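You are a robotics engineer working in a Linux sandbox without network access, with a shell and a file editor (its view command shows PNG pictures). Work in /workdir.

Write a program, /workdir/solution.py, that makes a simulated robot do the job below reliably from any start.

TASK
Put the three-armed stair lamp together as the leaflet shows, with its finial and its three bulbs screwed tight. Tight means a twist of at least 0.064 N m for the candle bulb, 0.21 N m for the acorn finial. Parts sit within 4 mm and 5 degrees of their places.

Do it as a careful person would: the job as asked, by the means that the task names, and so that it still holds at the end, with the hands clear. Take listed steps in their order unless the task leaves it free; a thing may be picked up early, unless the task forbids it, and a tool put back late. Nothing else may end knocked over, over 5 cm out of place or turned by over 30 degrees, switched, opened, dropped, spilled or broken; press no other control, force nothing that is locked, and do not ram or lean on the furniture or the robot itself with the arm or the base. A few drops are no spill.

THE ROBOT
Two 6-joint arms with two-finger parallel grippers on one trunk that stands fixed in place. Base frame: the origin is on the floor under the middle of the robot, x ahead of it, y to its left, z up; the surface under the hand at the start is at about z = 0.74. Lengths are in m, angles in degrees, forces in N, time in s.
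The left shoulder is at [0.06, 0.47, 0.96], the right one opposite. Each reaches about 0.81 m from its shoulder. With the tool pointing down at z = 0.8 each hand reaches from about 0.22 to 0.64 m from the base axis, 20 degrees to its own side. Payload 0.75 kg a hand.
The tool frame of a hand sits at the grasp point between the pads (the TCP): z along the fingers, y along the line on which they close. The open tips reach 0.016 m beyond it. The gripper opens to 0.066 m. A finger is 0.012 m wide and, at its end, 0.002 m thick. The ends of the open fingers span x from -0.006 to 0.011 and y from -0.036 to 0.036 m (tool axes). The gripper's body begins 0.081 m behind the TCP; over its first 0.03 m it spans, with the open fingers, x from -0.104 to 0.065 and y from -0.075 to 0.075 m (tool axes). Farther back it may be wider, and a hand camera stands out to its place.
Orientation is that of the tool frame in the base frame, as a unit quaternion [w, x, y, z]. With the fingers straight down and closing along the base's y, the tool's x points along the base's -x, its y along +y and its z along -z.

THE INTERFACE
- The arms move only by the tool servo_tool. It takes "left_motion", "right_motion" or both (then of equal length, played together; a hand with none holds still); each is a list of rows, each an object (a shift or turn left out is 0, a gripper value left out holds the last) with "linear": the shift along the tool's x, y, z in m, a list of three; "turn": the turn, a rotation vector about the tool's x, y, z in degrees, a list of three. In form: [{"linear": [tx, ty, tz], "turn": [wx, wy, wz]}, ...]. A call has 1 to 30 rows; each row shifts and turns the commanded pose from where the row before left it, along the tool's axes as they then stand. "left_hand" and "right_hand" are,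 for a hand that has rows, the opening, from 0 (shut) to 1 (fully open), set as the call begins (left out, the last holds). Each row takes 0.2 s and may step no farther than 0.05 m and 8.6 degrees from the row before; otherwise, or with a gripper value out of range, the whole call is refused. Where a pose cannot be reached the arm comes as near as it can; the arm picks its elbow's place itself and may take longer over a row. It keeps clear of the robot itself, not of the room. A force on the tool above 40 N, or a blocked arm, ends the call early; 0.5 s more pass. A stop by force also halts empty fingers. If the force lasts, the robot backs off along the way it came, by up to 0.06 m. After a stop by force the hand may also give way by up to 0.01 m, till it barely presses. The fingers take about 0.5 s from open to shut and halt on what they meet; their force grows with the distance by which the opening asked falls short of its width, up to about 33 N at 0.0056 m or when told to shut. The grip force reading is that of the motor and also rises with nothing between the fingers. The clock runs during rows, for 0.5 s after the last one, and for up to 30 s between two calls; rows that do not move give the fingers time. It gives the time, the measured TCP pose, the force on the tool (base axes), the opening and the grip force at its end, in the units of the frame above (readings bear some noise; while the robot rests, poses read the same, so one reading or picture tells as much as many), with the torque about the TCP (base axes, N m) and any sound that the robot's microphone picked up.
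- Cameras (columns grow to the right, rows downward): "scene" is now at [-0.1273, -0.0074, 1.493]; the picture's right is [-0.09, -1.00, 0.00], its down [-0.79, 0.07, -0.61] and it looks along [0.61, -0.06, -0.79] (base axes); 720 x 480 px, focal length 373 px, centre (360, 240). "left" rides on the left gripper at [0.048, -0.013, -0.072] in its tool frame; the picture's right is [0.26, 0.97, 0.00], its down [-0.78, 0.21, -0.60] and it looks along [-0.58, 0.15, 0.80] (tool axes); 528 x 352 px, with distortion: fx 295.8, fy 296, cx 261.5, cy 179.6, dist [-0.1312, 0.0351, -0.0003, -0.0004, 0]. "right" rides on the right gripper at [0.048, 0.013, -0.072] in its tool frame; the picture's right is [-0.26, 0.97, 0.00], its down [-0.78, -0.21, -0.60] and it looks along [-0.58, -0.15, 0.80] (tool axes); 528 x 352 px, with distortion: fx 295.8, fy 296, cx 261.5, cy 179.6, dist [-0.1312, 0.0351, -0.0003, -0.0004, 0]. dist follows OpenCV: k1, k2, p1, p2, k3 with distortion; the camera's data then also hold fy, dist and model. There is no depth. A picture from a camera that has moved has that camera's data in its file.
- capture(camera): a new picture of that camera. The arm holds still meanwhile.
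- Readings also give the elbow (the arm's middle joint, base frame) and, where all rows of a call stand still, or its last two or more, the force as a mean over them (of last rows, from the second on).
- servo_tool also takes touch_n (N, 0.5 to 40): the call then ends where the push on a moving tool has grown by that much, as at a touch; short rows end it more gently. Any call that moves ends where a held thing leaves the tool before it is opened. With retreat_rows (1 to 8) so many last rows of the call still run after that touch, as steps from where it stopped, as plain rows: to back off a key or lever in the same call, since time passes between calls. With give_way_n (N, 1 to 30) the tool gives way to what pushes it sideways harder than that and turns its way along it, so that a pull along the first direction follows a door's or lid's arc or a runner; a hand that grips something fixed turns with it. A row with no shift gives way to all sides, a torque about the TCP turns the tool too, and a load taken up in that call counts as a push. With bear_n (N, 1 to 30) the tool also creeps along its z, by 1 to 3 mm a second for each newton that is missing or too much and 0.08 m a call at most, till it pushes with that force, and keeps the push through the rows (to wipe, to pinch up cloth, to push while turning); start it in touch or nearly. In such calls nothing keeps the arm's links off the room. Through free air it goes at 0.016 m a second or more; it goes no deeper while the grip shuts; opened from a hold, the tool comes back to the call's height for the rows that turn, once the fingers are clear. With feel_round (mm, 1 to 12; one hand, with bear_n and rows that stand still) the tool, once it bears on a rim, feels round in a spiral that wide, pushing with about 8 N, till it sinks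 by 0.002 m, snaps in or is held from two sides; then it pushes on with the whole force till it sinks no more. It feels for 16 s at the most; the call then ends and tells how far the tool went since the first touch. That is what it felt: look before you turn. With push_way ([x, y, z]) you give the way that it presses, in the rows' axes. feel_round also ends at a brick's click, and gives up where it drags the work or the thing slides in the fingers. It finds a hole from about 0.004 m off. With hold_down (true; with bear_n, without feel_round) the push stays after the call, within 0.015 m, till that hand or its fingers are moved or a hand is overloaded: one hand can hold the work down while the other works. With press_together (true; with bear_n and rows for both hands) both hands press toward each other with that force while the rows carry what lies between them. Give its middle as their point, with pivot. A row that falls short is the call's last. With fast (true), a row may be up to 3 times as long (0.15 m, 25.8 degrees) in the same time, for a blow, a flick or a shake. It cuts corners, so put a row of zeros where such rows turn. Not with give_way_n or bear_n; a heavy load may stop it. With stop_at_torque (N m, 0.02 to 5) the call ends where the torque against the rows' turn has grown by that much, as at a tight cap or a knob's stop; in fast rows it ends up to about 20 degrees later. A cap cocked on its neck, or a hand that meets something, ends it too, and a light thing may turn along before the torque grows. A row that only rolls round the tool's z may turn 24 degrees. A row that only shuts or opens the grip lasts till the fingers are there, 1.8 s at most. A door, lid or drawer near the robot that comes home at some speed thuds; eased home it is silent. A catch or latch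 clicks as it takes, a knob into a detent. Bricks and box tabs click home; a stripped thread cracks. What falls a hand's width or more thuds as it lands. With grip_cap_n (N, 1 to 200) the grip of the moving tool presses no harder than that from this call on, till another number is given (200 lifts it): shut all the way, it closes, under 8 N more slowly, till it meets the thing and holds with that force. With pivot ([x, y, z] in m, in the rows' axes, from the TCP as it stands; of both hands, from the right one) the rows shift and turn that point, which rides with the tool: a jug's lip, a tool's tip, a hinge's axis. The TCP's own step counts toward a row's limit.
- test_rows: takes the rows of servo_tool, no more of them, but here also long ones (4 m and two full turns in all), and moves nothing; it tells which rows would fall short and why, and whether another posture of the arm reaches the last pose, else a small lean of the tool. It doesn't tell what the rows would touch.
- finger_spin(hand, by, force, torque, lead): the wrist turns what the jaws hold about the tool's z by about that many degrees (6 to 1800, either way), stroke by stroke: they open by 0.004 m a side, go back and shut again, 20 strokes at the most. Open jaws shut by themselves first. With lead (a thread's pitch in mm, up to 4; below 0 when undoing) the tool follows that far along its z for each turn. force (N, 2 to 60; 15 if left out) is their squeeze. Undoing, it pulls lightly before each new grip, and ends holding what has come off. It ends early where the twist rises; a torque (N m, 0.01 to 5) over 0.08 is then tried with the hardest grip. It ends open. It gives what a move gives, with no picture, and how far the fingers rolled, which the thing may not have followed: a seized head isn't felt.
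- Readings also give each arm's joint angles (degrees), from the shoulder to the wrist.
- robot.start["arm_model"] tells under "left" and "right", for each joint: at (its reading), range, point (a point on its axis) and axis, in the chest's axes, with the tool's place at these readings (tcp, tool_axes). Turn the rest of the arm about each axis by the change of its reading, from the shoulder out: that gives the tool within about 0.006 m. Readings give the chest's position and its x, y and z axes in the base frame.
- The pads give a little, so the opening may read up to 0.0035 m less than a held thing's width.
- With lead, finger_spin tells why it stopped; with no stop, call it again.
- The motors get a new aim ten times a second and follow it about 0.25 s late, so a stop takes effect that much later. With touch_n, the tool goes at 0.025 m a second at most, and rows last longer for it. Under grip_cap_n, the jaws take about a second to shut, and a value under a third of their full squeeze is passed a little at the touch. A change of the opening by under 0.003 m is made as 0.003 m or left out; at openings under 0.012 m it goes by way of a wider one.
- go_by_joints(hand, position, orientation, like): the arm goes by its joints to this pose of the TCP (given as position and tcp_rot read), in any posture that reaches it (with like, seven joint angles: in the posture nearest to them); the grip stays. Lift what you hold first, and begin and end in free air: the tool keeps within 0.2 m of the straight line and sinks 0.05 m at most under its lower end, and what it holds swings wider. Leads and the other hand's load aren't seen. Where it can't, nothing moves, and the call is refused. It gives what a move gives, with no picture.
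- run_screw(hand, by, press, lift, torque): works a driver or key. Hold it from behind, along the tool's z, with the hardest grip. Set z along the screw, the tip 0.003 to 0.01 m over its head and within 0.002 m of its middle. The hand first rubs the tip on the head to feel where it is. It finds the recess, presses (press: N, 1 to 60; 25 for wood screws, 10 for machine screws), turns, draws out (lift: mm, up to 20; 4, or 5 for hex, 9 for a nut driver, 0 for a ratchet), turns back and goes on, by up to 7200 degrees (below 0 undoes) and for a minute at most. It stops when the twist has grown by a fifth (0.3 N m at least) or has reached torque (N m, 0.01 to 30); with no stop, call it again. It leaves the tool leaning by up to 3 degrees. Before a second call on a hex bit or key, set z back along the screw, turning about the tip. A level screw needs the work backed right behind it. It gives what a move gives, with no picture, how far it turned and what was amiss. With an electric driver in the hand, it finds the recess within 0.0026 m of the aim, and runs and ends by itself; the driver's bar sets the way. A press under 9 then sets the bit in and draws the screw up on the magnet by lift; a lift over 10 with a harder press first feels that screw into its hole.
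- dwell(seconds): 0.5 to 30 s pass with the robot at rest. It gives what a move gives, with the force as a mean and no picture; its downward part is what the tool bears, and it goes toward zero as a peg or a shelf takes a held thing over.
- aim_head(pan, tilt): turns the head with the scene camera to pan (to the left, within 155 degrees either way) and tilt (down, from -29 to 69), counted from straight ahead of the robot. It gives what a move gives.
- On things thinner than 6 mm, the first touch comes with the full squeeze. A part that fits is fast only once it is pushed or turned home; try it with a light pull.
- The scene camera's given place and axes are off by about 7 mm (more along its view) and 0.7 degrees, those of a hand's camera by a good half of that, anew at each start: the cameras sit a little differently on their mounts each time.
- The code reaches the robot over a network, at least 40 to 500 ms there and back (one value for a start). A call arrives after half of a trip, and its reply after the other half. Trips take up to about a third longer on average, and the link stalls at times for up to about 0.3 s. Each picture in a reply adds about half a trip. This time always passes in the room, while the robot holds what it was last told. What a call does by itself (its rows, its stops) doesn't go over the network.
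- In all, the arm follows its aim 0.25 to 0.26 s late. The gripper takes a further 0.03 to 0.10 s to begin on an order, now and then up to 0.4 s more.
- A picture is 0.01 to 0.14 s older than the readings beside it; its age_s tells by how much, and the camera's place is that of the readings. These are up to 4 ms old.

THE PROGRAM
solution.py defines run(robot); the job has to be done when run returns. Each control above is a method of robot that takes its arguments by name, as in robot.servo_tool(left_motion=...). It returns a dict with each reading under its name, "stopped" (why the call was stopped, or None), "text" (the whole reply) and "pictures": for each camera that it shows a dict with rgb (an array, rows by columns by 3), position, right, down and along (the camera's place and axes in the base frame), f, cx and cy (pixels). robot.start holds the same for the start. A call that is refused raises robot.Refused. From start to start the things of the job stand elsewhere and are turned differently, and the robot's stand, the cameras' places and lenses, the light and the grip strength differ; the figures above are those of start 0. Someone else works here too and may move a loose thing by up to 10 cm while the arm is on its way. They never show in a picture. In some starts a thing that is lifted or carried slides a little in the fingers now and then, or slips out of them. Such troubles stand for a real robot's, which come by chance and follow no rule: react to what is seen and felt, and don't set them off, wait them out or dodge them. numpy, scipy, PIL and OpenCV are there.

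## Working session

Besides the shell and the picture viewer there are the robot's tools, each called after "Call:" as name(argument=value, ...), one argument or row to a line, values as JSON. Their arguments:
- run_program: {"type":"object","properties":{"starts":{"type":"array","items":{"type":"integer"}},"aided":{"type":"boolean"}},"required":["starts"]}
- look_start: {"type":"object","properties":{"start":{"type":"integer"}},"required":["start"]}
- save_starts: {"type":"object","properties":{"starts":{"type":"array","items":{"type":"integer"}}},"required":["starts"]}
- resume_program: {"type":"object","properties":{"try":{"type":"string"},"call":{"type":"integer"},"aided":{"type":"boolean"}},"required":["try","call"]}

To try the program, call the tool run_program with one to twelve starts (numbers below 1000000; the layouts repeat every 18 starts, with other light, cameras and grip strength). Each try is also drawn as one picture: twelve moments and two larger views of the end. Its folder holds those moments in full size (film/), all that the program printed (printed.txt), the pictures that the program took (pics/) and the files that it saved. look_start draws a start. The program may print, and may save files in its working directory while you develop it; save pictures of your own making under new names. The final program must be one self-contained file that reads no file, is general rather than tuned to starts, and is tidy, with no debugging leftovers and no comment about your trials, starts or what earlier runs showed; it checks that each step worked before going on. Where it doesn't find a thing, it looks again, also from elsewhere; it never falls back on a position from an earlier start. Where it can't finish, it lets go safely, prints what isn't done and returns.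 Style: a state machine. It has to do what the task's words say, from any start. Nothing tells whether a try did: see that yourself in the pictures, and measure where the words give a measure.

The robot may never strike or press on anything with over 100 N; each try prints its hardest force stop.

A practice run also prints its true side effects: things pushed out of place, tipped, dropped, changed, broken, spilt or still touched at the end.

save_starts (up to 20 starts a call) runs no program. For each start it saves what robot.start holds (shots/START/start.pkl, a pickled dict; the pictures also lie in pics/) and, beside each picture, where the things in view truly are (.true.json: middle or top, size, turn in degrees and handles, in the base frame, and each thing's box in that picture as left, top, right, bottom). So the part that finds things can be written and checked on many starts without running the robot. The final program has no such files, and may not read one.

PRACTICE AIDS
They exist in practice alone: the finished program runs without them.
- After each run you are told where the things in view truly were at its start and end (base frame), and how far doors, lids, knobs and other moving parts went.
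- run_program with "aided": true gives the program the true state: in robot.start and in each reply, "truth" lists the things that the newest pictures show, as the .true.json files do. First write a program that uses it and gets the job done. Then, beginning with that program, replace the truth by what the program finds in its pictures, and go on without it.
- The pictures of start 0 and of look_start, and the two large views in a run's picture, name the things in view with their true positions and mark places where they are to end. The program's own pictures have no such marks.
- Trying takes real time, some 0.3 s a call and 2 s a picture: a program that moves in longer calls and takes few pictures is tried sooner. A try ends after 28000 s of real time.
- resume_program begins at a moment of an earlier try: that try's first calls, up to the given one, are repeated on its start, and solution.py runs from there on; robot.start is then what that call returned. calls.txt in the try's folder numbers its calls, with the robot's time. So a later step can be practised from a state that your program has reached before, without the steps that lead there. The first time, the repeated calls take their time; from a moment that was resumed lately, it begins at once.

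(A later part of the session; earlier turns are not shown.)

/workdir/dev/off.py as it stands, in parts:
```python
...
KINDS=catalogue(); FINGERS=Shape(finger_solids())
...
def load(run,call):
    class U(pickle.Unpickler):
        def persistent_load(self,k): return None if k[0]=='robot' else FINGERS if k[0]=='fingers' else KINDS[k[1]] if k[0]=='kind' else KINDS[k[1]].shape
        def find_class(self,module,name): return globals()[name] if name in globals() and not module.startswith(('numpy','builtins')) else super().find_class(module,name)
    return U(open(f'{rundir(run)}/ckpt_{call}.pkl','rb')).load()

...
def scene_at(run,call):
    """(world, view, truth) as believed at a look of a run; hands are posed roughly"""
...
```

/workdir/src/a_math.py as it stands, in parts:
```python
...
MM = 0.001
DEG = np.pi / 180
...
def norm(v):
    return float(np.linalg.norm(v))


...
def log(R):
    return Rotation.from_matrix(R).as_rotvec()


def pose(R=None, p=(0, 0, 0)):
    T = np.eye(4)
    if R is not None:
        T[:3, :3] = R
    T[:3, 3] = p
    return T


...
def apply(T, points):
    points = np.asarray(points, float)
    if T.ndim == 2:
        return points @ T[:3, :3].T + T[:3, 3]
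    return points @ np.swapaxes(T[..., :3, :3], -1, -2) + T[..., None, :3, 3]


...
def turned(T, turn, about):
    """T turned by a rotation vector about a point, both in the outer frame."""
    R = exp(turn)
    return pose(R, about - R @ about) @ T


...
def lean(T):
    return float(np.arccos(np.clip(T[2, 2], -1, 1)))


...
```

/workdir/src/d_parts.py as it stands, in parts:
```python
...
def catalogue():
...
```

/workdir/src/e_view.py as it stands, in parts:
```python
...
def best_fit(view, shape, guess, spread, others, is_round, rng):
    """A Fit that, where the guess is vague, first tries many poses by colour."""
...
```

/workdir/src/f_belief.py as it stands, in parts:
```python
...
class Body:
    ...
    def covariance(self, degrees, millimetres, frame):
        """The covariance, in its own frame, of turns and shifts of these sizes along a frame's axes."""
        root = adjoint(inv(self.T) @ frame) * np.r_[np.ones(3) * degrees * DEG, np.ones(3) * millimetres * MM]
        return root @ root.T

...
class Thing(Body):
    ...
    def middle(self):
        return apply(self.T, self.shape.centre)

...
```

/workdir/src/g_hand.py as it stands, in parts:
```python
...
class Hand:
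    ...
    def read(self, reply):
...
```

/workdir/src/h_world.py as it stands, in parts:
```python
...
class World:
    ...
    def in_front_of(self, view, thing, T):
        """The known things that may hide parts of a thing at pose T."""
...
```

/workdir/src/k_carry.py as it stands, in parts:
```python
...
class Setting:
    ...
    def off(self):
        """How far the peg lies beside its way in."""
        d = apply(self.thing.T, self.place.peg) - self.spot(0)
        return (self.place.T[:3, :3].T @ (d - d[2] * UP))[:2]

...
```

```bash
cd /workdir; cat > dev/piv.py <<'E'
# piv.py 'RUN*': believed against true tilt of held arms
import sys,pickle,glob,numpy as np
for f in sorted(glob.glob('/workdir/src/[a-e]_*.py')): exec(open(f).read())
kinds=catalogue()
for pat in sys.argv[1:]:
  for d in sorted(glob.glob(f'/workdir/runs/{pat}')):
    L=pickle.load(open(d+'/log.pkl','rb')); held=None; line=''
    for n in L['notes']:
        if n[0]=='say':
            if n[2].startswith('take '): w=n[2].split(); cand=int(w[2]) if w[1]=='arm' else None; pit=w[5]
            if n[2].startswith('grip') and cand is not None: held=cand; line+=f' |{n[1]} p{float(pit):.0f} w{n[2].split()[2]}:'
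            if n[2].startswith(('released','TROUBLE the fingers')) or n[2].startswith('STATE choose'): held=None
        if n[0]=='look' and held is not None:
            for i,name,T,o in n[4]:
                if i==held:
                    mid=apply(T,kinds['arm'].shape.centre)
                    t=min((t for t in L['calls'][n[1]-1][2].get('truth',[]) if t['name']=='lamp arm'),key=lambda t:norm(t['centre']-mid),default=None)
                    if t and norm(t['centre']-mid)<.05: line+=f" {t['tilt']-lean(T)/DEG:.0f}{ {True:'',False:'F',None:'n','-':'-'}[o]}"
    print(d[-6:],line)
E
python3 dev/piv.py '027*' '031*' '034*' | cut -c1-260
```

```text
art100  |189 p25 w15.6: 1 1 0 -0 0n |247 p25 w15.6: -1 1 0 -0 1n |301 p-30 w15.6: 0 1 -1 -1 1
art101  |205 p25 w15.6: -0 0 0 0 -0 |261 p25 w15.6: -0 -0 0 -1 0n |312 p-25 w15.6: 1 2 -2 -1 1
art102  |175 p25 w15.6: -0 -0 0 -1 0n |226 p-35 w15.6: 0 -0 0 -1 0 |283 p-25 w15.6: 0 1 -0 -1 1
tart90  |167 p25 w15.6: 0 -1 0 0 -1 |219 p25 w15.6: -0 -0 0 -0 1n |268 p20 w15.6: -1 1 -1 1 -0 -0 1n
tart91  |145 p25 w15.6: -0 1 0 -0 1n |201 p25 w15.6: -1 -0 0 3 -2 -1 -0n |263 p-52 w21.2: |305 p-52 w21.2: 1 1 1 1 1 |331 p20 w15.6: 2 1 -1 1 -1 1 -2 -1 -1
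tart92  |152 p-30 w21.2: -0 0 -0 1 1 |216 p20 w15.6: 1 1 -1 -1 1n |272 p-30 w15.6: -1 1 1 0 1 |318 p20 w15.6: 1 1 -1 -1 -1 |359 p-38 w21.2: -0 1 1 1 1 |389 p25 w15.6: 2 1 2 2 -1 5 -3 5 -2 6 7 -3 7 -3 8 -4 9 -2 9 9 9 0 57F |536 p-52 w21.2: 0 1 1 1 1 |562 p20 w1
tart93  |125 p25 w15.6: -0 -0 0 0 0n |176 p25 w15.6: -0 1 0 0n -0n |224 p25 w15.6: -0 -0 -0 0 1n
tart94  |174 p25 w15.6: -1 0 0 -1 0F |230 p25 w15.6: -1 -0 0 -1 0n |286 p25 w15.6: -0 -0 -0 0 0n
tart95  |98 p-30 w21.2: -1 -1 -0 0 1 |157 p25 w15.6: -0 1 -0 0n 0 |203 p20 w15.6: 0 2 -1 -1 -1 |257 p-25 w15.6: 2 2 1 0 1
tart96  |175 p25 w15.6: 0 1 -1 -1 0n |227 p25 w15.6: -1 0 1 1 0n |281 p-52 w21.2: 1 0 0 0 1 |308 p-45 w21.2: 0 0 1 1 1 |337 p20 w15.6: 1 2 -2 -1 -5
tart97  |199 p25 w15.6: -0 1 0 0 0n |249 p25 w15.6: 1 1 0 0 0n |301 p-38 w21.2: 1 0 -0 1 1 |331 p-25 w15.6: 2 2 2 1 1
tart98  |122 p-35 w15.6: -0 -0 -0 -2 0 |176 p-30 w15.6: -1 -0 0 -1 -1 |226 p-60 w21.2: 1 0 0 1 1 |255 p25 w15.6: 2 1 1 1n 1n
art103  |129 p-30 w21.2: -0 -1 0 1 1 |182 p25 w15.6: -1 1 0 2 -1 3 -1 -1 0n |264 p25 w15.6: 2 2 -2 -1 -0 |312 p-22 w21.2: 0 0 0 0 1 |339 p25 w15.6: 2 2 2 0 -1
art104  |120 p20 w15.6: 1 1 0 -0 1n |175 p-30 w15.6: -1 1 1 1 0 |226 p-60 w21.2: 1 1 1 1 1 |252 p25 w15.6: 2 2 -1 -1 0n
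art105  |160 p-75 w21.2: 1 -0 -0 0 1 |222 p-35 w15.6: -0 -0 0 -1 1 |276 p-35 w15.6: -1 1 1 0 1 -1 1 0 0 -1 0 |367 p-25 w15.6: 2 1 0 -0 0
art106  |214 p25 w15.6: -1 0 1 0 -1 |265 p25 w15.6: 0 -0 0 0 -0n |313 p-30 w15.6: 0 1 -1 -1 1
art107  |128 p-22 w21.2: 0 -0 -0 0 1 |203 p25 w15.6: -0 0 0 -0 1 |250 p-30 w15.6: -0 1 -0 -1 0 |309 p20 w15.6: 3 2 1 -0 -1
art108  |138 p25 w15.6: -1 3 -2 -0 0n |190 p25 w15.6: -0 -0 0 0 0n |240 p20 w15.6: 1 3 -2 -0 -1
art109  |147 p25 w15.6: -1 1 -1 -1 0n |201 p25 w15.6: -1 1 0 -0 -0 1 -1 1 -1 -1 0n |299 p25 w15.6: -0 1 1 0 -1
art110  |183 p25 w15.6: -0 1 -1 0 0n |238 p-35 w15.6: -1 3 -2 -1 1 |285 p-60 w21.2: 1 0 0 1 1 |315 p20 w15.6: 1 1 -1 -0 -1
art111  |129 p25 w15.6: 0 0 -0 -0 1n |182 p25 w15.6: -1 1 0 0 -0 |230 p25 w15.6: 1 -0 -0 0 -0 0 -1 1 -0 -0 -0
art112  |200 p25 w15.6: 1 0 -0 -1 0F |251 p25 w15.6: 0 1 0 1 0 |301 p-60 w21.2: 1 1 1 1 1 |330 p25 w15.6: 1 1 1 1 1n
art113  |94 p-30 w21.2: -0 0 -0 -0 1 |147 p25 w15.6: -0 -0 0 0 -0 |192 p20 w15.6: 0 1 -1 -1 -1 |244 p-25 w15.6: 2 2 2 2 2 1 57F |287 p-68 w21.2: 1 1 1 1 1 |315 p-25 w15.6: 3 2 1 1 -0 2 -1 1 -1 1 2 -2 2 -2 2 -2 2 -2 4 4 3 3 56F |462 p-75 w21.2: 0 1 1 1 1 |494 p
art117  |120 p25 w15.6: -0 3 -3 -0 0n |175 p-35 w15.6: -0 -0 0 -1 1 |230 p-30 w15.6: -1 1 -1 0 1
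art114  |197 p25 w15.6: -0 0 -1 0 0n |248 p25 w15.6: -1 1 1 0 0n |309 p-52 w21.2: 0 0 0 1 1 |338 p-45 w21.2: 0 0 -0 1 1 |367 p20 w15.6: 1 1 -1 -0 1n
art115  |216 p25 w15.6: 1 1 0 1 -2 |266 p25 w15.6: 1 8 -4 -1 -0 |322 p-52 w21.2: 1 1 1 1 1 |353 p-25 w15.6: 1 1 0 0 1
art116  |130 p-35 w15.6: 0 1 0 -1 1 |181 p-35 w15.6: 0 -0 -0 -0 -1 |236 p-60 w21.2: 1 1 1 1 1 |262 p25 w15.6: 2 2 2 -0 -0n
art118  |172 p25 w15.6: -0 -0 -1 -1 0n |224 p25 w15.6: 1 1 0 0 0n |281 p-25 w15.6: -1 1 -1 -1 1
art119  |146 p-22 w21.2: 1 0 -1 -0 1 |238 p25 w15.6: -0 1 1 0 1n |292 p25 w15.6: 2 1 -0 -1 -1 |338 p-25 w15.6: 2 2 -1 -1 1
art120  |243 p25 w15.6: 0 1 0 0 0n |292 p-35 w15.6: -0 |310 p20 w15.6: 0 -0 0 -1 -1 |360 p-75 w21.2: 0 0 0 1 0 |388 p-25 w15.6: 2 2 -3 -1 1
art121  |136 p-30 w21.2: -1 0 -0 0 1 |187 p25 w15.6: 0 1 0 1 1n |247 p25 w15.6: |261 p25 w15.6: 1 2 -1 -2 0 |308 p-30 w21.2: -0 1 0 0 1 |335 p25 w15.6: 2 2 2 0 0n
art122  |122 p20 w15.6: -0 -0 0 0 0n |174 p20 w15.6: -0 2 -0 0 0n |232 p-45 w21.2: 1 0 -0 1 1 |261 p20 w15.6: 2 1 -1 1 -1
art123  |156 p-75 w21.2: 0 -0 -0 -0 0 |218 p-35 w15.6: -0 1 -0 -0 1 |267 p-35 w15.6: -1 1 0 -1 1 |321 p-25 w15.6: 1 1 0 0 1
art124  |184 p25 w15.6: -1 1 1 1 -2 |222 p25 w15.6: 0 -0 -0 -0 52n |254 p25 w15.6: -1 1 -0 0 0n |349 p-30 w21.2: 0 0 1 0 1 |392 p20 w15.6: 1 2 -0 -1n -1 |441 p-30 w21.2: 0 -0 1 0 1 |470 p-60 w21.2: 0 0 0 0 1 |498 p-25 w15.6: 1 1 1 1 50F
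art125  |135 p-22 w21.2: -1 -0 0 -0 1 |231 p25 w15.6: -1 0 -1 -1 0n |284 p-30 w15.6: -0 -0 -1 -1 -1 |334 p25 w15.6: 2 2 1 0 0n
art127  |159 p25 w15.6: 1 9 -4 3n 8n 43n 61
```

```bash
cd /workdir; sed -n '/^class View/,$p' src/e_view.py; cat dev/off.py
```

```text
class View:
    """One picture with its camera: lens, pose T in the base frame, and what each pixel is made of."""

    def __init__(self, picture, T, table):
        self.rgb = np.ascontiguousarray(picture['rgb'])
        self.height, self.width = self.rgb.shape[:2]
        self.focal = np.array([picture['f'], picture.get('fy', picture['f'])])
        self.middle = np.array([picture['cx'], picture['cy']]) - 0.5
        self.dist = np.array(picture.get('dist', np.zeros(5)), float)
        self.T = T
        colour = cv2.GaussianBlur(self.rgb.astype(np.float32), (0, 0), 0.7) / np.float32(table)
        r, g, b = cv2.split(colour)
        self.signal = cv2.merge([(r + g + b) / 3, 2.0 * (r - g), 1.2 * (g - b)])
        self.share = material_shares(colour)
        self.robot_depth = np.full((self.height, self.width), 9, np.float32)

    def project(self, points):
        """Pixels of points given in the camera's frame."""
        xy = points[..., :2] / np.maximum(points[..., 2:], 0.005)
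        k1, k2, p1, p2, _ = self.dist
        x, y = xy[..., 0], xy[..., 1]
        r2 = np.minimum(x * x + y * y, 2.5)
        bend = 1 + r2 * (k1 + k2 * r2)
        return self.middle + self.focal * np.stack([x * bend + 2 * p1 * x * y + p2 * (r2 + 2 * x * x),
                                                    y * bend + 2 * p2 * x * y + p1 * (r2 + 2 * y * y)], -1)

    def pixels(self, points):
        return self.project(apply(inv(self.T), points))

    def rays(self, pixels):
        """Directions in the base frame through these pixels."""
        seen = (np.asarray(pixels, float) - self.middle) / self.focal
        xy = seen
        for _ in range(6):
            r2 = np.sum(xy * xy, -1, keepdims=True)
            xy = seen / (1 + r2 * (self.dist[0] + self.dist[1] * r2))
        return unit(np.concatenate([xy, np.ones_like(xy[..., :1])], -1) @ self.T[:3, :3].T)

    def on_level(self, pixels, z):
        """Where the rays through these pixels meet the level plane at height z."""
        rays = self.rays(pixels)
        return self.T[:3, 3] + rays * ((z - self.T[2, 3]) / np.minimum(rays[..., 2:], -1e-3))

    def covered_by(self, points, grow):
        """The pixels of a convex piece given by its corners in the base frame, and its least depth."""
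        points = apply(inv(self.T), points)
        points = points[points[:, 2] > 0.004]
        covered = np.zeros((self.height, self.width), np.uint8)
        if len(points) >= 3:
            outline = cv2.convexHull(np.clip(np.rint(self.project(points)), -9999, 9999).astype(np.int32))
            cv2.fillConvexPoly(covered, outline, 1)
            cv2.polylines(covered, [outline], True, 1, 1 + 2 * grow)
        return covered > 0, np.float32(points[:, 2].min(initial=9))

    def hide_behind(self, points, grow):
        """Notes a convex piece of the robot."""
        covered, depth = self.covered_by(points, grow)
        np.minimum(self.robot_depth, depth, out=self.robot_depth, where=covered)

    def cells(self, pixels):
        return (np.clip(np.rint(pixels[..., 1]), 0, self.height - 1).astype(int),
                np.clip(np.rint(pixels[..., 0]), 0, self.width - 1).astype(int))

    def clear(self, pixels, depth=8.0, margin=2):
        """Whether points at these pixels and depths lie in the picture and not behind the robot."""
        inside = np.all((pixels >= margin) & (pixels < (self.width - margin, self.height - margin)), -1)
        return inside & (self.robot_depth[self.cells(pixels)] > depth)

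    def share_at(self, pixels, material):
        return self.share[(*self.cells(pixels), material)]


# ---------------------------------------------------------------- fitting shapes to pictures

class Contour:
    """The edges of a shape that a view should show, and where the picture has them."""

    def __init__(self, view, shape, T, others=(), spacing=3.0):
        self.view, self.shape = view, shape
        local = inv(view.T) @ T
        eye = inv(local)[:3, 3]
        a = np.sum(shape.face_a * (eye - shape.point), 1)
        b = np.sum(shape.face_b * (eye - shape.point), 1)
        rim = (a * b < 0) & shape.convex
        index = np.flatnonzero(rim | (shape.sharp & (a > 0) & (b > 0)))
        points = apply(local, shape.point[index])
        pixels = view.project(points)
        keep = view.clear(pixels, points[:, 2], 3) & (points[:, 2] > 0.02)
        index, pixels = index[keep], pixels[keep]
        outward = unit(shape.face_a[index] + shape.face_b[index])
        lifted = shape.point[index] + 0.3 * MM * outward
        keep = ~shape.blocks(lifted, eye)
        for other, place in others:
            into = inv(place) @ T
            keep[keep] = ~other.blocks(apply(into, lifted[keep]), apply(into, eye), 2.5 * MM)
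        spacing = np.clip(0.2 * view.focal[0] * shape.radius / norm(eye - shape.centre), 1.5, spacing)
        cells = (pixels[keep] // spacing).astype(int) @ [1, 1000]
        chosen = np.flatnonzero(keep)[np.unique(cells, return_index=True)[1]]
        self.index = index[chosen]
        self.point, self.rim, self.material = shape.point[self.index], rim[self.index], shape.material[self.index]
        self.depth = apply(local, self.point)[:, 2]
        pixels = pixels[chosen]
        run = unit(view.project(apply(local, self.point + 0.1 * MM * shape.tangent[self.index])) - pixels)
        out = view.project(apply(local, self.point + 0.1 * MM * outward[chosen])) - pixels
        self.normal = run[:, ::-1] * [1, -1]
        self.normal *= np.where(np.sum(self.normal * out, 1) < 0, -1, 1)[:, None]
        self.found = pixels
        self.weight = np.zeros(len(pixels))

    def __len__(self):
        return len(self.point)

    def search(self, T, reach):
        """Looks across each edge, up to reach pixels either way, for the likeliest change of colour."""
        view = self.view
        pixels = view.pixels(apply(T, self.point))
        offsets = np.arange(-int(np.ceil(reach)) - 2, int(np.ceil(reach)) + 3)
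        line = pixels[:, None] + offsets[:, None] * self.normal[:, None]
        signal = cv2.remap(view.signal, line.astype(np.float32), None, cv2.INTER_LINEAR, None, cv2.BORDER_REPLICATE)
        change = np.linalg.norm(signal[:, 2:] - signal[:, :-2], axis=2)
        before, here, after = change[:, :-2], change[:, 1:-1], change[:, 2:]
        peak = (here >= before) & (here > after)
        at = offsets[2:-2] + 0.5 * (after - before) / np.maximum(2 * here - before - after, 1e-6) * peak
        contrast = here / (0.25 + signal[:, 2:-2, 0])
        own = view.share_at(line, self.material[:, None])
        inner, outer = np.maximum(own[:, :-4], own[:, 1:-3]), own[:, 4:]
        likely = np.where(self.rim[:, None], (0.15 + 0.85 * inner) * (1 - 0.5 * outer),
                          0.1 + 0.5 * np.minimum(inner, outer))
        quality = peak * likely * contrast ** 2 / (contrast ** 2 + 0.1 ** 2)
        quality *= view.clear(line[:, 2:-2], self.depth[:, None])
        best = np.argmax(quality * np.exp(-0.5 * (at / (0.7 * reach)) ** 2), 1)
        rows = np.arange(len(self))
        self.found = pixels + (at[rows, best] * peak[rows, best])[:, None] * self.normal
        self.weight = quality[rows, best]

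    def misses(self, T):
        return np.sum((self.view.pixels(apply(T, self.point)) - self.found) * self.normal, 1)

    def flow(self, T):
        """How each edge's pixel moves as the shape takes a small step in its own frame: (n, 2, 6)."""
        here = self.view.pixels(apply(T, self.point))
        by_shift = np.stack([self.view.pixels(apply(T, self.point + 1e-5 * e)) - here for e in np.eye(3)], 2) / 1e-5
        return np.concatenate([np.cross(self.point[:, None], by_shift), by_shift], 2)

    def slopes(self, T):
        return np.einsum('ni,nik->nk', self.normal, self.flow(T))

    def doubt(self, T, spread):
        """How many pixels the edges may be off, for a pose of this covariance."""
        slopes = self.slopes(T)
        return float(np.sqrt(np.percentile(np.sum(slopes @ spread * slopes, 1), 85)))

    def support(self, T):
        """Share of the expected edges that the picture bears out, from 0 to 1."""
        allowed = np.hypot(1.2, self.shape.roughness * self.view.focal[0] / np.median(self.depth))
        self.search(T, min(2 * allowed, 8))
        met = np.minimum(self.weight / np.where(self.rim, 0.4, 0.3), 1) * np.exp(-0.5 * (self.misses(T) / allowed) ** 2)
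        worth = np.where(self.rim, 1.0, 0.4)
        return float(met @ worth / worth.sum())

    def outline_score(self, T, steps_tried, width):
        """For each small step of the pose: how much more of the shape's colour lies inside its rim than outside."""
        rim = np.flatnonzero(self.rim & (self.material != STEEL))
        rim = rim[::1 + len(rim) // 120]
        pixels = self.view.pixels(apply(T, self.point[rim])) + np.einsum('nik,sk->sni', self.flow(T)[rim], steps_tried)
        inside, outside = (self.view.share_at(pixels + way * self.normal[rim], self.material[rim])
                           for way in (-width, width))
        return np.sum((inside * (1 - 0.7 * outside)) * self.view.clear(pixels, self.depth[rim]), 1) / max(len(rim), 1)


class Fit:
    """The pose near a guess at which a shape's edges best meet those of a picture.

    The guess has the covariance spread, in the shape's frame. The picture alone says: rows @ step = values.
    """

    LEAST_EDGES = 12

    def __init__(self, view, shape, guess, spread, others, is_round=False, begin=None):
        self.view, self.shape, self.guess, self.is_round = view, shape, guess, is_round
        self.step = np.zeros(6) if begin is None else begin
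        self.support, self.edges, self.surprise, self.propped = 0.0, 0, 0.0, False
        firmness = np.linalg.inv(spread + 1e-12 * np.eye(6))
        reach = None
        for _ in range(3):
            self.contour = Contour(view, shape, self.T, others)
            if len(self.contour) < self.LEAST_EDGES:
                return
            reach = reach or np.clip(2.5 * self.contour.doubt(self.T, spread), 3, 8)
            before = view.pixels(apply(self.T, self.contour.point))
            for _ in range(3):
                self.contour.search(self.T, reach)
                for _ in range(2):
                    H, g = self.normal_equations(max(0.7, reach / 4))
                    self.step = self.step - np.linalg.solve(H + firmness, g + firmness @ self.step)
                reach = max(2.5, 0.7 * reach)
            if np.abs(view.pixels(apply(self.T, self.contour.point)) - before).max() < 1.5:
                break
        self.support, self.edges = self.contour.support(self.T), len(self.contour)
        self.surprise = float(self.step @ firmness @ self.step)
        H, g = self.normal_equations(0.7)
        strength, axes = np.linalg.eigh(H)
        useful = strength > 1.0
        self.rows = np.sqrt(strength[useful])[:, None] * axes.T[useful]
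        self.values = self.rows @ self.step - axes.T[useful] @ g / np.sqrt(strength[useful])

    @property
    def T(self):
        return self.guess @ twist(self.step)

    def normal_equations(self, scale):
        misses, slopes = self.contour.misses(self.T), self.contour.slopes(self.T)
        if self.is_round:
            slopes[:, 2] = 0
        weight = self.contour.weight / (1 + (misses / scale) ** 2) / scale ** 2
        return slopes.T @ (slopes * weight[:, None]), slopes.T @ (weight * misses)

    def noise(self):
        """Covariance of the values: pixel noise, and the part of the error that no number of edges takes away."""
        seen = apply(self.T, self.contour.point)
        middle = seen.mean(0)
        size = np.sqrt(2 * np.mean(np.sum((seen - middle) ** 2, 1)))
        distance = norm(middle - self.view.T[:3, 3])
        blur = self.shape.roughness + 0.25 * distance / self.view.focal[0]
        frame = along(middle - self.view.T[:3, 3], middle)
        spread = self.rows @ adjoint(inv(self.T) @ frame) * (blur * np.array([1.5 / size, 1.5 / size, 0.7 / size,
                                                                              1, 1, distance / size]))
        return np.eye(len(self.rows)) + spread @ spread.T


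def pocket_turn(view, T):
    """By what angle the pockets of a foot at pose T seem turned, and how far that outdoes all other angles."""
    across, outward = np.linspace(-7, 7, 6), np.linspace(14, 27.5, 6)
    border = ([(12.7, y, 1, 0) for y in across] + [(x, 8 * way, 0, -way) for x in outward for way in (1, -1)]
              + [(x, 4.8 * way, 0, -way) for x in (30.5, 33, 35.5) for way in (1, -1)])
    x, y, dx, dy = np.transpose(border)
    turns = np.arange(-60, 60) * DEG
    frames = T @ rz(turns)[:, None] @ np.array(SLOTS)
    sides = [view.pixels(apply(frames, np.c_[x + k * dx, y + k * dy, HUB_TOP + 0 * x] * MM)) for k in (1.5, -1.5)]
    inside, outside = (view.signal[(*view.cells(pixels), 0)] for pixels in sides)
    darker = (outside - inside) / (outside + inside + 0.1)
    seen = view.clear(sides[0], norm(T[:3, 3] - view.T[:3, 3]))
    score = np.sum(seen * np.minimum(np.maximum(darker, -0.4 * darker), 0.2), (1, 2)) / (seen.sum((1, 2)) + 20)
    best = np.argmax(score)
    return turns[best], score[best] - score[np.abs(wrap(3 * (turns - turns[best]))) > 36 * DEG].max()


def best_fit(view, shape, guess, spread, others, is_round, rng):
    """A Fit that, where the guess is vague, first tries many poses by colour."""
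    contour = Contour(view, shape, guess, others)
    if len(contour) < Fit.LEAST_EDGES:
        return None
    doubt = contour.doubt(guess, spread)
    beginnings = [np.zeros(6)]
    if doubt > 2.5:
        root = np.linalg.cholesky(spread + 1e-12 * np.eye(6))
        flow = contour.flow(guess)[::1 + len(contour) // 20]
        draws = 1.2 * rng.standard_normal((int(min(4000, 100 * doubt)), 6))
        score = contour.outline_score(guess, draws @ root.T, np.clip(doubt / 3, 2, 4)) - 0.004 * np.sum(draws ** 2, 1)
        for _ in range(3):
            best = draws[np.argmax(score)]
            score[np.linalg.norm(flow @ root @ (draws - best).T, axis=1).mean(0) < 5] = -1
            for size in (min(0.5, 4 / doubt), min(0.3, 2 / doubt)):
                near = np.vstack([best, best + size * rng.standard_normal((200, 6))])
                best = near[np.argmax(contour.outline_score(guess, near @ root.T, 2) - 0.004 * np.sum(near ** 2, 1))]
            beginnings.append(root @ best)
    fits = [Fit(view, shape, guess, spread, others, is_round, begin) for begin in beginnings]
    return max(fits, key=lambda fit: fit.support * min(1, fit.edges / len(contour) + 0.2) - 0.004 * fit.surprise)
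# exec this: offline access to the sources and to checkpoints.  job=load('016_start39',170)
import glob,pickle,io,sys,types,time
exec(''.join(open(f).read() for f in sorted(glob.glob('/workdir/src/*.py'))))
np.set_printoptions(precision=2,suppress=True,linewidth=200)
def say(*a): print(*[np.round(w,2) if isinstance(w,(float,np.ndarray)) else w for w in a])
def note_fit(*a): pass
def truth_near(*a): return ''
Setting.say=lambda *a: None
KINDS=catalogue(); FINGERS=Shape(finger_solids())
def rundir(run): return glob.glob(f'/workdir/runs/*{run}')[-1]
def log_of(run): return pickle.load(open(rundir(run)+'/log.pkl','rb'))
def load(run,call):
    class U(pickle.Unpickler):
        def persistent_load(self,k): return None if k[0]=='robot' else FINGERS if k[0]=='fingers' else KINDS[k[1]] if k[0]=='kind' else KINDS[k[1]].shape
        def find_class(self,module,name): return globals()[name] if name in globals() and not module.startswith(('numpy','builtins')) else super().find_class(module,name)
    return U(open(f'{rundir(run)}/ckpt_{call}.pkl','rb')).load()

NAMES = {'lamp foot': 'foot', 'lamp arm': 'arm', 'fluted shade': 'shade', 'hub cover': 'cover', 'turned column': 'column',
         'candle bulb': 'bulb', 'acorn finial': 'finial', 'bulb holder': 'bulb holder', 'arm holder': 'arm holder',
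         'leaflet': 'leaflet'}


def pic_files(run):
    import os
    d=rundir(run); L=log_of(run)
    return dict(zip([i+1 for i,c in enumerate(L['calls']) if c[0]=='capture'],[f for f in sorted(glob.glob(d+'/pics/*.png'),key=lambda f:int(os.path.basename(f).split('_')[0])) if not os.path.basename(f).startswith('000')]))

_W={}
def scene_at(run,call):
    """(world, view, truth) as believed at a look of a run; hands are posed roughly"""
    import copy
    L=log_of(run); n=next(n for n in L['notes'] if n[0]=='look' and n[1]==call); files=pic_files(run)
    class R: start=L['start']; Refused=Exception
    global catalogue
    catalogue=lambda: KINDS
    if run not in _W: _W[run]=World(R)
    w=_W[run]
    def view_of(n):
        cam=n[2]; p=dict(L['calls'][n[1]-1][2]['pictures'][cam]); p['rgb']=cv2.imread(files[n[1]])[:,:,::-1]
        c=table_colour(p['rgb']); v=View(p,n[3],np.array([137.,150,124]) if c is None else c); return v
    if w.table_sides is None: w.find_table(view_of(next(n for n in L['notes'] if n[0]=='look')))
    r=next(c[2] for c in L['calls'][:call][::-1] if c[0]!='capture' and not isinstance(c[2],str))
    for h,(T,o,off) in zip(w.hands,n[5]):
        h.read(r); h.offset.value=off.copy(); h.play.value*=0; h.base.local=np.eye(4); h.base.local=T@inv(h.T)
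    v=view_of(n); v.camera=w.eye if n[2]=='scene' else w.hands[n[2]=='right'].camera
    v.camera.local=inv(v.camera.parent.T)@v.T
    w.belief.P*=0
    for t in w.things: t.known=False; t.put(np.eye(4))
    for i,name,T,o in n[4]: w.things[i].known=True; w.things[i].put(T)
    v.camera.loosen(0.3,2,v.T)
    w.mask_robot(v)
    return w,v,L['calls'][call-1][2].get('truth',[])

def draw(v,shape,T,im,col):
    for x,y in Contour(v,shape,T,(),spacing=3).found: im[int(y+.5),int(x+.5)]=col

def montage(ims,cols,scale=1,path='/workdir/tmp/a.png'):
    h,w=max(i.shape[0] for i in ims),max(i.shape[1] for i in ims); rows=-(-len(ims)//cols); out=np.zeros((rows*h,cols*w,3),np.uint8)
    for k,i in enumerate(ims): out[k//cols*h:k//cols*h+i.shape[0],k%cols*w:k%cols*w+i.shape[1]]=i
    cv2.imwrite(path,cv2.resize(out[:,:,::-1],None,fx=scale,fy=scale,interpolation=cv2.INTER_AREA if scale<1 else cv2.INTER_CUBIC))
```

```bash
cd /workdir; cat > dev/piv2.py <<'E'
# piv2.py RUN...: pivot of a held arm, scanned in the hand's pictures
exec(open('/workdir/dev/off.py').read())
import functools
log_of=functools.lru_cache(2)(log_of); pic_files=functools.lru_cache(2)(pic_files)
K=KINDS['arm']; G=np.array([-88.1,0,-34.5])*MM
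for run in sys.argv[1:]:
    L=log_of(run); held=None; line=''
    for n in L['notes']:
        if n[0]=='say':
            if n[2].startswith('take '): w=n[2].split(); cand=int(w[2]) if w[1]=='arm' else None; pit=w[5]
            if n[2].startswith('grip') and cand is not None and float(n[2].split()[2])<16: held=cand; line+=f'\n  {n[1]} p{float(pit):.0f}:'
            if n[2].startswith(('released','TROUBLE the fingers','STATE choose')): held=None
        if n[0]=='look' and held is not None:
            w,v,truth=scene_at(run,n[1]); th=w.things[held]; T=th.T
            t=min((t for t in truth if t['name']=='lamp arm'),key=lambda t:norm(t['centre']-th.middle),default=None)
            if t is None or norm(t['centre']-th.middle)>.07: continue
            drop=(th.middle[2]-t['centre'][2])/MM
            others=w.in_front_of(v,th,T); res=[]
            g=apply(T,G); fr=pose(T[:3,:3],g)
            f0=best_fit(v,K.shape,T,th.covariance(0.2,(0.3,0.3,0.7),fr),others,False,w.rng)
            for p in (-8,0,8,16,26,38):
                U=turned(T,p*DEG*T[:3,1],g)
                f=best_fit(v,K.shape,U,th.covariance((0.3,4,0.3),(0.7,0.3,1.5),fr),others,False,w.rng)
                if f: res.append((f.support,p+f.step[1]/DEG))
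            s,p=max(res)
            line+=f" [{t['tilt']-lean(T)/DEG:.0f}|{f0.support*100:.0f} {s*100:.0f}@{p:.0f}]"
    print(run[-8:],line,flush=True)
E
(python3 dev/piv2.py 034_start127 034_start115 034_start114 034_start116 034_start118 034_start119 031_start108 > tmp/p1.txt 2>&1 & python3 dev/piv2.py 034_start120 034_start121 034_start122 034_start123 034_start124 034_start125 031_start110 > tmp/p2.txt 2>&1; wait); cat tmp/p1.txt tmp/p2.txt | cut -c1-200
```

```text
start127 
  159 p25: [1|83 85@-1] [9|62 64@12] [-4|51 65@12] [3|46 71@25] [8|46 67@19] [43|34 60@28] [61|52 67@6]
start115 
  216 p25: [1|82 88@-2] [1|77 84@-4] [0|70 71@-3] [1|67 77@-4] [-2|83 86@-4]
  266 p25: [1|77 86@-5] [8|67 76@9] [-4|71 76@9] [-1|65 68@4] [-0|79 83@6]
  353 p-25: [1|77 79@0] [1|79 80@0] [0|79 80@0] [0|77 77@1] [1|75 76@0]
start114 
  197 p25: [-0|76 87@-3] [0|57 68@2] [-1|62 70@2] [0|63 72@-3] [0|33 40@0]
  248 p25: [-1|79 83@-5] [1|65 67@6] [1|62 66@2] [0|53 63@4] [0|36 72@40]
  367 p20: [1|85 91@-4] [1|69 77@-5] [-1|70 77@5] [-0|55 74@5] [1|35 46@29]
start116 
  130 p-35: [0|81 83@-3] [1|82 84@-4] [0|83 85@-3] [-1|80 83@-4] [1|76 77@-0]
  181 p-35: [0|81 83@-3] [-0|81 81@-2] [-0|80 80@-2] [-0|80 79@-1] [-1|79 79@-0]
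  262 p25: [2|72 79@12] [2|67 70@1] [2|63 70@1] [-0|69 77@-1] [-0|31 62@4]
start118 
  172 p25: [-0|76 87@-3] [-0|72 77@2] [-1|65 68@2] [-1|58 70@-4] [0|35 42@39]
  224 p25: [1|73 78@2] [1|61 67@2] [0|64 74@-1] [0|56 64@3] [0|39 43@40]
  281 p-25: [-1|83 85@1] [1|76 78@1] [-1|79 80@1] [-1|76 77@2] [1|73 76@0]
start119 
  238 p25: [-0|77 82@-4] [1|67 72@-4] [1|71 72@1] [0|61 70@-3] [1|33 39@17]
  292 p25: [2|77 87@-4] [1|73 77@-4] [-0|63 69@-2] [-1|67 73@-2] [-1|73 77@5]
  338 p-25: [2|72 78@2] [2|77 79@1] [-1|74 79@2] [-1|78 79@1] [1|70 71@-0]
start108 
  138 p25: [-1|75 81@-3] [3|65 72@28] [-2|68 69@-0] [-0|60 68@-3] [0|37 47@40]
  190 p25: [-0|78 85@-4] [-0|64 71@-3] [0|61 67@-3] [0|53 61@7] [0|33 68@40]
  240 p20: [1|78 86@-5] [3|81 86@-2] [-2|70 70@1] [-0|76 78@-2] [-1|45 51@16]
start120 
  243 p25: [0|72 80@-4] [1|72 75@6] [0|80 81@1] [0|71 76@-3] [0|23 72@-1]
  292 p-35: [-0|81 83@-3]
  310 p20: [0|72 78@-3] [-0|75 81@-3] [0|72 74@-2] [-1|59 64@1] [-1|70 76@4]
  388 p-25: [2|69 79@2] [2|68 69@0] [-3|68 71@1] [-1|74 76@2] [1|77 77@0]
start121 
  187 p25: [0|81 87@-2] [1|76 80@-2] [0|70 71@-2] [1|62 65@15] [1|31 54@42]
  247 p25:
  261 p25: [1|75 78@-1] [2|68 75@-1] [-1|69 71@-0] [-2|59 71@6] [0|48 51@-2]
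  335 p25: [2|70 75@-0] [2|65 69@-1] [2|66 68@-1] [0|66 67@0] [0|38 54@12]
start122 
  122 p20: [-0|71 76@-4] [-0|60 65@1] [0|65 69@2] [0|54 61@4] [0|32 40@9]
  174 p20: [-0|76 80@-3] [2|66 72@-3] [-0|64 69@20] [0|65 66@-2] [0|40 54@38]
  261 p20: [2|81 85@-4] [1|63 77@3] [-1|71 79@1] [1|53 71@8] [-1|59 78@22]
start123 
  218 p-35: [-0|86 87@0] [1|82 82@1] [-0|76 78@1] [-0|83 83@-1] [1|74 74@-0]
  267 p-35: [-1|81 82@0] [1|81 84@-2] [0|80 81@-1] [-1|81 83@-1] [1|75 77@-0]
  321 p-25: [1|79 81@-1] [1|78 79@1] [0|78 79@1] [0|78 80@1] [1|75 76@-0]
start124 
  184 p25: [-1|78 86@-3] [1|78 84@-2] [1|79 85@-3] [1|76 82@-3] [-2|84 88@-2]
  222 p25: [0|65 71@-4] [-0|67 72@-4] [-0|68 79@-4] [-0|61 74@-4] [52|36 41@10]
  254 p25: [-1|78 86@-3] [1|59 66@9] [-0|65 70@3] [0|60 65@4] [0|40 54@36]
  392 p20: [1|69 75@5] [2|56 65@-3] [-0|64 66@-1] [-1|47 54@-5] [-1|43 50@14]
  498 p-25: [1|82 84@0] [1|80 82@1] [1|81 82@1] [1|83 85@0] [50|12 18@10]
start125 
  231 p25: [-1|78 81@-4] [0|68 76@8] [-1|71 71@-1] [-1|67 71@-1] [0|39 42@18]
  284 p-30: [-0|82 83@-2] [-0|79 82@-3] [-1|83 84@-2] [-1|81 82@-2] [-1|74 76@-2]
  334 p25: [2|65 76@2] [2|67 71@-0] [1|60 63@11] [0|63 65@21] [0|42 74@-1]
start110 
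  183 p25: [-0|77 83@-2] [1|68 73@6] [-1|72 74@0] [0|66 71@7] [0|39 45@7]
  238 p-35: [-1|78 80@-0] [3|76 81@-1] [-2|80 83@-1] [-1|76 80@-1] [1|79 80@-0]
  315 p20: [1|74 84@-5] [1|73 76@10] [-1|68 73@3] [-0|68 71@-4] [-1|74 78@8]
```

```bash
cd /workdir; cat > dev/piv3.py <<'E'
# piv3.py RUN...: pivot of an arm that was just let go, scanned in the head's picture
exec(open('/workdir/dev/off.py').read())
import functools
log_of=functools.lru_cache(2)(log_of); pic_files=functools.lru_cache(2)(pic_files)
K=KINDS['arm']; G=np.array([-88.1,0,-34.5])*MM
for run in sys.argv[1:]:
    L=log_of(run); held=None; line=''; on=False
    for n in L['notes']:
        if n[0]=='say':
            if n[2].startswith('take '): w=n[2].split(); held=int(w[2]); pit=w[5]
            if n[2].startswith('put '): on=n[2].startswith('put arm on foot')
        if n[0]=='look' and on and n[2]=='scene':
            on=False
            w,v,truth=scene_at(run,n[1]); th=w.things[held]; T=th.T
            t=min((t for t in truth if t['name']=='lamp arm'),key=lambda t:norm(t['centre']-th.middle),default=None)
            others=w.in_front_of(v,th,T); res=[]
            g=apply(T,G); fr=pose(T[:3,:3],g)
            fs=[best_fit(v,K.shape,turned(T,p*DEG*T[:3,1],g),th.covariance(0.5,1.2,fr),others,False,w.rng) for p in (0,-5,-10,-20,-40)]
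            for p in (-8,0,8,16,26,38,50,62):
                U=turned(T,p*DEG*T[:3,1],g)
                f=best_fit(v,K.shape,U,th.covariance((0.5,4,0.5),1.2,fr),others,False,w.rng)
                if f: res.append((f.support,p+f.step[1]/DEG,f.edges))
            s,p,e=max(res,default=(0,0,0))
            line+=f"\n  {n[1]} p{float(pit):.0f} true {t and t['tilt']} bel {lean(T)/DEG:.0f} frozen {[f and (round(f.support*100),f.edges) for f in fs]} best {s*100:.0f}@{p:.0f} ({e})"
    print(run[-8:],line,flush=True)
E
(python3 dev/piv3.py 034_start127 034_start115 034_start114 034_start116 034_start118 034_start119 031_start108 > tmp/p1.txt 2>&1 & python3 dev/piv3.py 034_start120 034_start121 034_start122 034_start123 034_start124 034_start125 031_start110 > tmp/p2.txt 2>&1; wait); cat tmp/p1.txt tmp/p2.txt | cut -c1-200
```

```text
start127 
  199 p25 true 65 bel 4 frozen [(24, 62), (15, 57), (15, 51), (10, 36), (2, 18)] best 72@57 (66)
start115 
  240 p25 true 2 bel 3 frozen [(55, 37), (54, 36), (49, 33), (38, 28), (47, 14)] best 70@9 (45)
  297 p25 true 2 bel 1 frozen [(72, 42), (57, 39), (47, 42), (19, 32), None] best 74@3 (42)
  377 p-25 true 2 bel 1 frozen [(69, 48), (66, 46), (61, 44), (31, 36), (24, 27)] best 70@-2 (48)
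start114 
  222 p25 true 2 bel 0 frozen [(78, 53), (72, 56), (53, 45), (33, 38), None] best 83@0 (56)
  274 p25 true 2 bel 1 frozen [(78, 56), (59, 50), (51, 44), (39, 34), (38, 13)] best 77@2 (56)
  390 p20 true 2 bel 1 frozen [None, None, None, None, None] best 45@65 (22)
start116 
  155 p-35 true 2 bel 1 frozen [(71, 25), (62, 25), (56, 23), (49, 20), (32, 23)] best 73@-2 (23)
  206 p-35 true 2 bel 3 frozen [(66, 45), (69, 39), (46, 36), (32, 27), (35, 16)] best 68@-0 (42)
  286 p25 true 2 bel 1 frozen [(79, 47), (60, 41), (41, 34), (28, 22), None] best 82@2 (47)
start118 
  196 p25 true 2 bel 1 frozen [(61, 53), (50, 44), (44, 45), (44, 36), (44, 14)] best 75@8 (58)
  250 p25 true 2 bel 1 frozen [(68, 44), (50, 46), (31, 44), (37, 37), (23, 12)] best 74@4 (49)
  307 p-25 true 2 bel 1 frozen [(72, 30), (61, 27), (53, 23), (29, 19), None] best 72@-0 (30)
start119 
  265 p25 true 2 bel 0 frozen [(69, 59), (55, 62), (36, 57), (22, 45), (34, 13)] best 70@5 (62)
  316 p25 true 2 bel 2 frozen [(59, 38), (54, 39), (60, 31), (59, 27), None] best 61@8 (45)
  362 p-25 true 2 bel 1 frozen [(74, 61), (68, 58), (58, 58), (30, 51), (31, 35)] best 76@4 (63)
start108 
  164 p25 true 2 bel 1 frozen [(62, 71), (61, 71), (52, 60), (38, 44), (26, 19)] best 68@2 (70)
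  213 p25 true 2 bel 2 frozen [(66, 21), (50, 21), (45, 21), (37, 20), (25, 24)] best 68@4 (21)
  266 p20 true 2 bel 4 frozen [(71, 78), (69, 78), (30, 71), (16, 59), (30, 37)] best 74@1 (79)
start120 
  267 p25 true 2 bel 1 frozen [(83, 37), (79, 35), (72, 38), (38, 19), None] best 84@2 (37)
  335 p20 true 3 bel 2 frozen [(66, 56), (43, 55), (36, 53), (36, 46), None] best 68@2 (55)
  414 p-25 true 2 bel 1 frozen [(77, 34), (73, 34), (63, 28), (18, 19), None] best 77@-1 (34)
start121 
  212 p25 true 2 bel 1 frozen [(64, 56), (46, 51), (37, 47), (27, 37), (37, 20)] best 75@4 (54)
  285 p25 true 2 bel 2 frozen [(59, 23), (59, 20), (54, 19), (38, 20), (42, 21)] best 70@9 (21)
  360 p25 true 2 bel 1 frozen [(77, 54), (65, 54), (38, 42), (27, 25), None] best 76@3 (54)
start122 
  146 p20 true 2 bel 2 frozen [(69, 71), (61, 75), (35, 70), (23, 59), (27, 30)] best 73@5 (69)
  200 p20 true 2 bel 1 frozen [(62, 78), (53, 76), (38, 72), (24, 67), (35, 39)] best 68@4 (80)
  284 p20 true 2 bel 3 frozen [(54, 19), (56, 19), (58, 19), (45, 18), (44, 18)] best 63@16 (21)
start123 
  242 p-35 true 2 bel 1 frozen [None, None, None, None, None] best 0@0 (0)
  290 p-35 true 2 bel 1 frozen [(76, 51), (73, 48), (75, 44), (37, 33), (32, 18)] best 77@-1 (51)
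  348 p-25 true 2 bel 1 frozen [(80, 51), (79, 44), (73, 43), (49, 39), (29, 23)] best 83@-2 (48)
start124 
  285 p25 true 2 bel 1 frozen [(72, 44), (53, 42), (56, 42), (35, 26), None] best 76@2 (44)
  416 p20 true 2 bel 2 frozen [(65, 33), (45, 33), (26, 26), (27, 22), None] best 70@7 (42)
start125 
  254 p25 true 2 bel 1 frozen [(65, 53), (50, 48), (47, 47), (37, 31), (31, 13)] best 75@8 (56)
  308 p-30 true 2 bel 3 frozen [(65, 24), (60, 21), (51, 21), (55, 19), (53, 23)] best 63@1 (24)
  361 p25 true 2 bel 0 frozen [(69, 55), (50, 57), (39, 52), (34, 46), (30, 23)] best 70@3 (55)
start110 
  211 p25 true 2 bel 2 frozen [(49, 66), (42, 56), (28, 48), (39, 38), None] best 72@8 (68)
  260 p-35 true 2 bel 0 frozen [(68, 28), (62, 24), (50, 22), (28, 14), (18, 15)] best 69@-1 (28)
  343 p20 true 2 bel 3 frozen [(33, 71), (30, 70), (23, 69), (22, 58), (19, 33)] best 64@10 (74)
```

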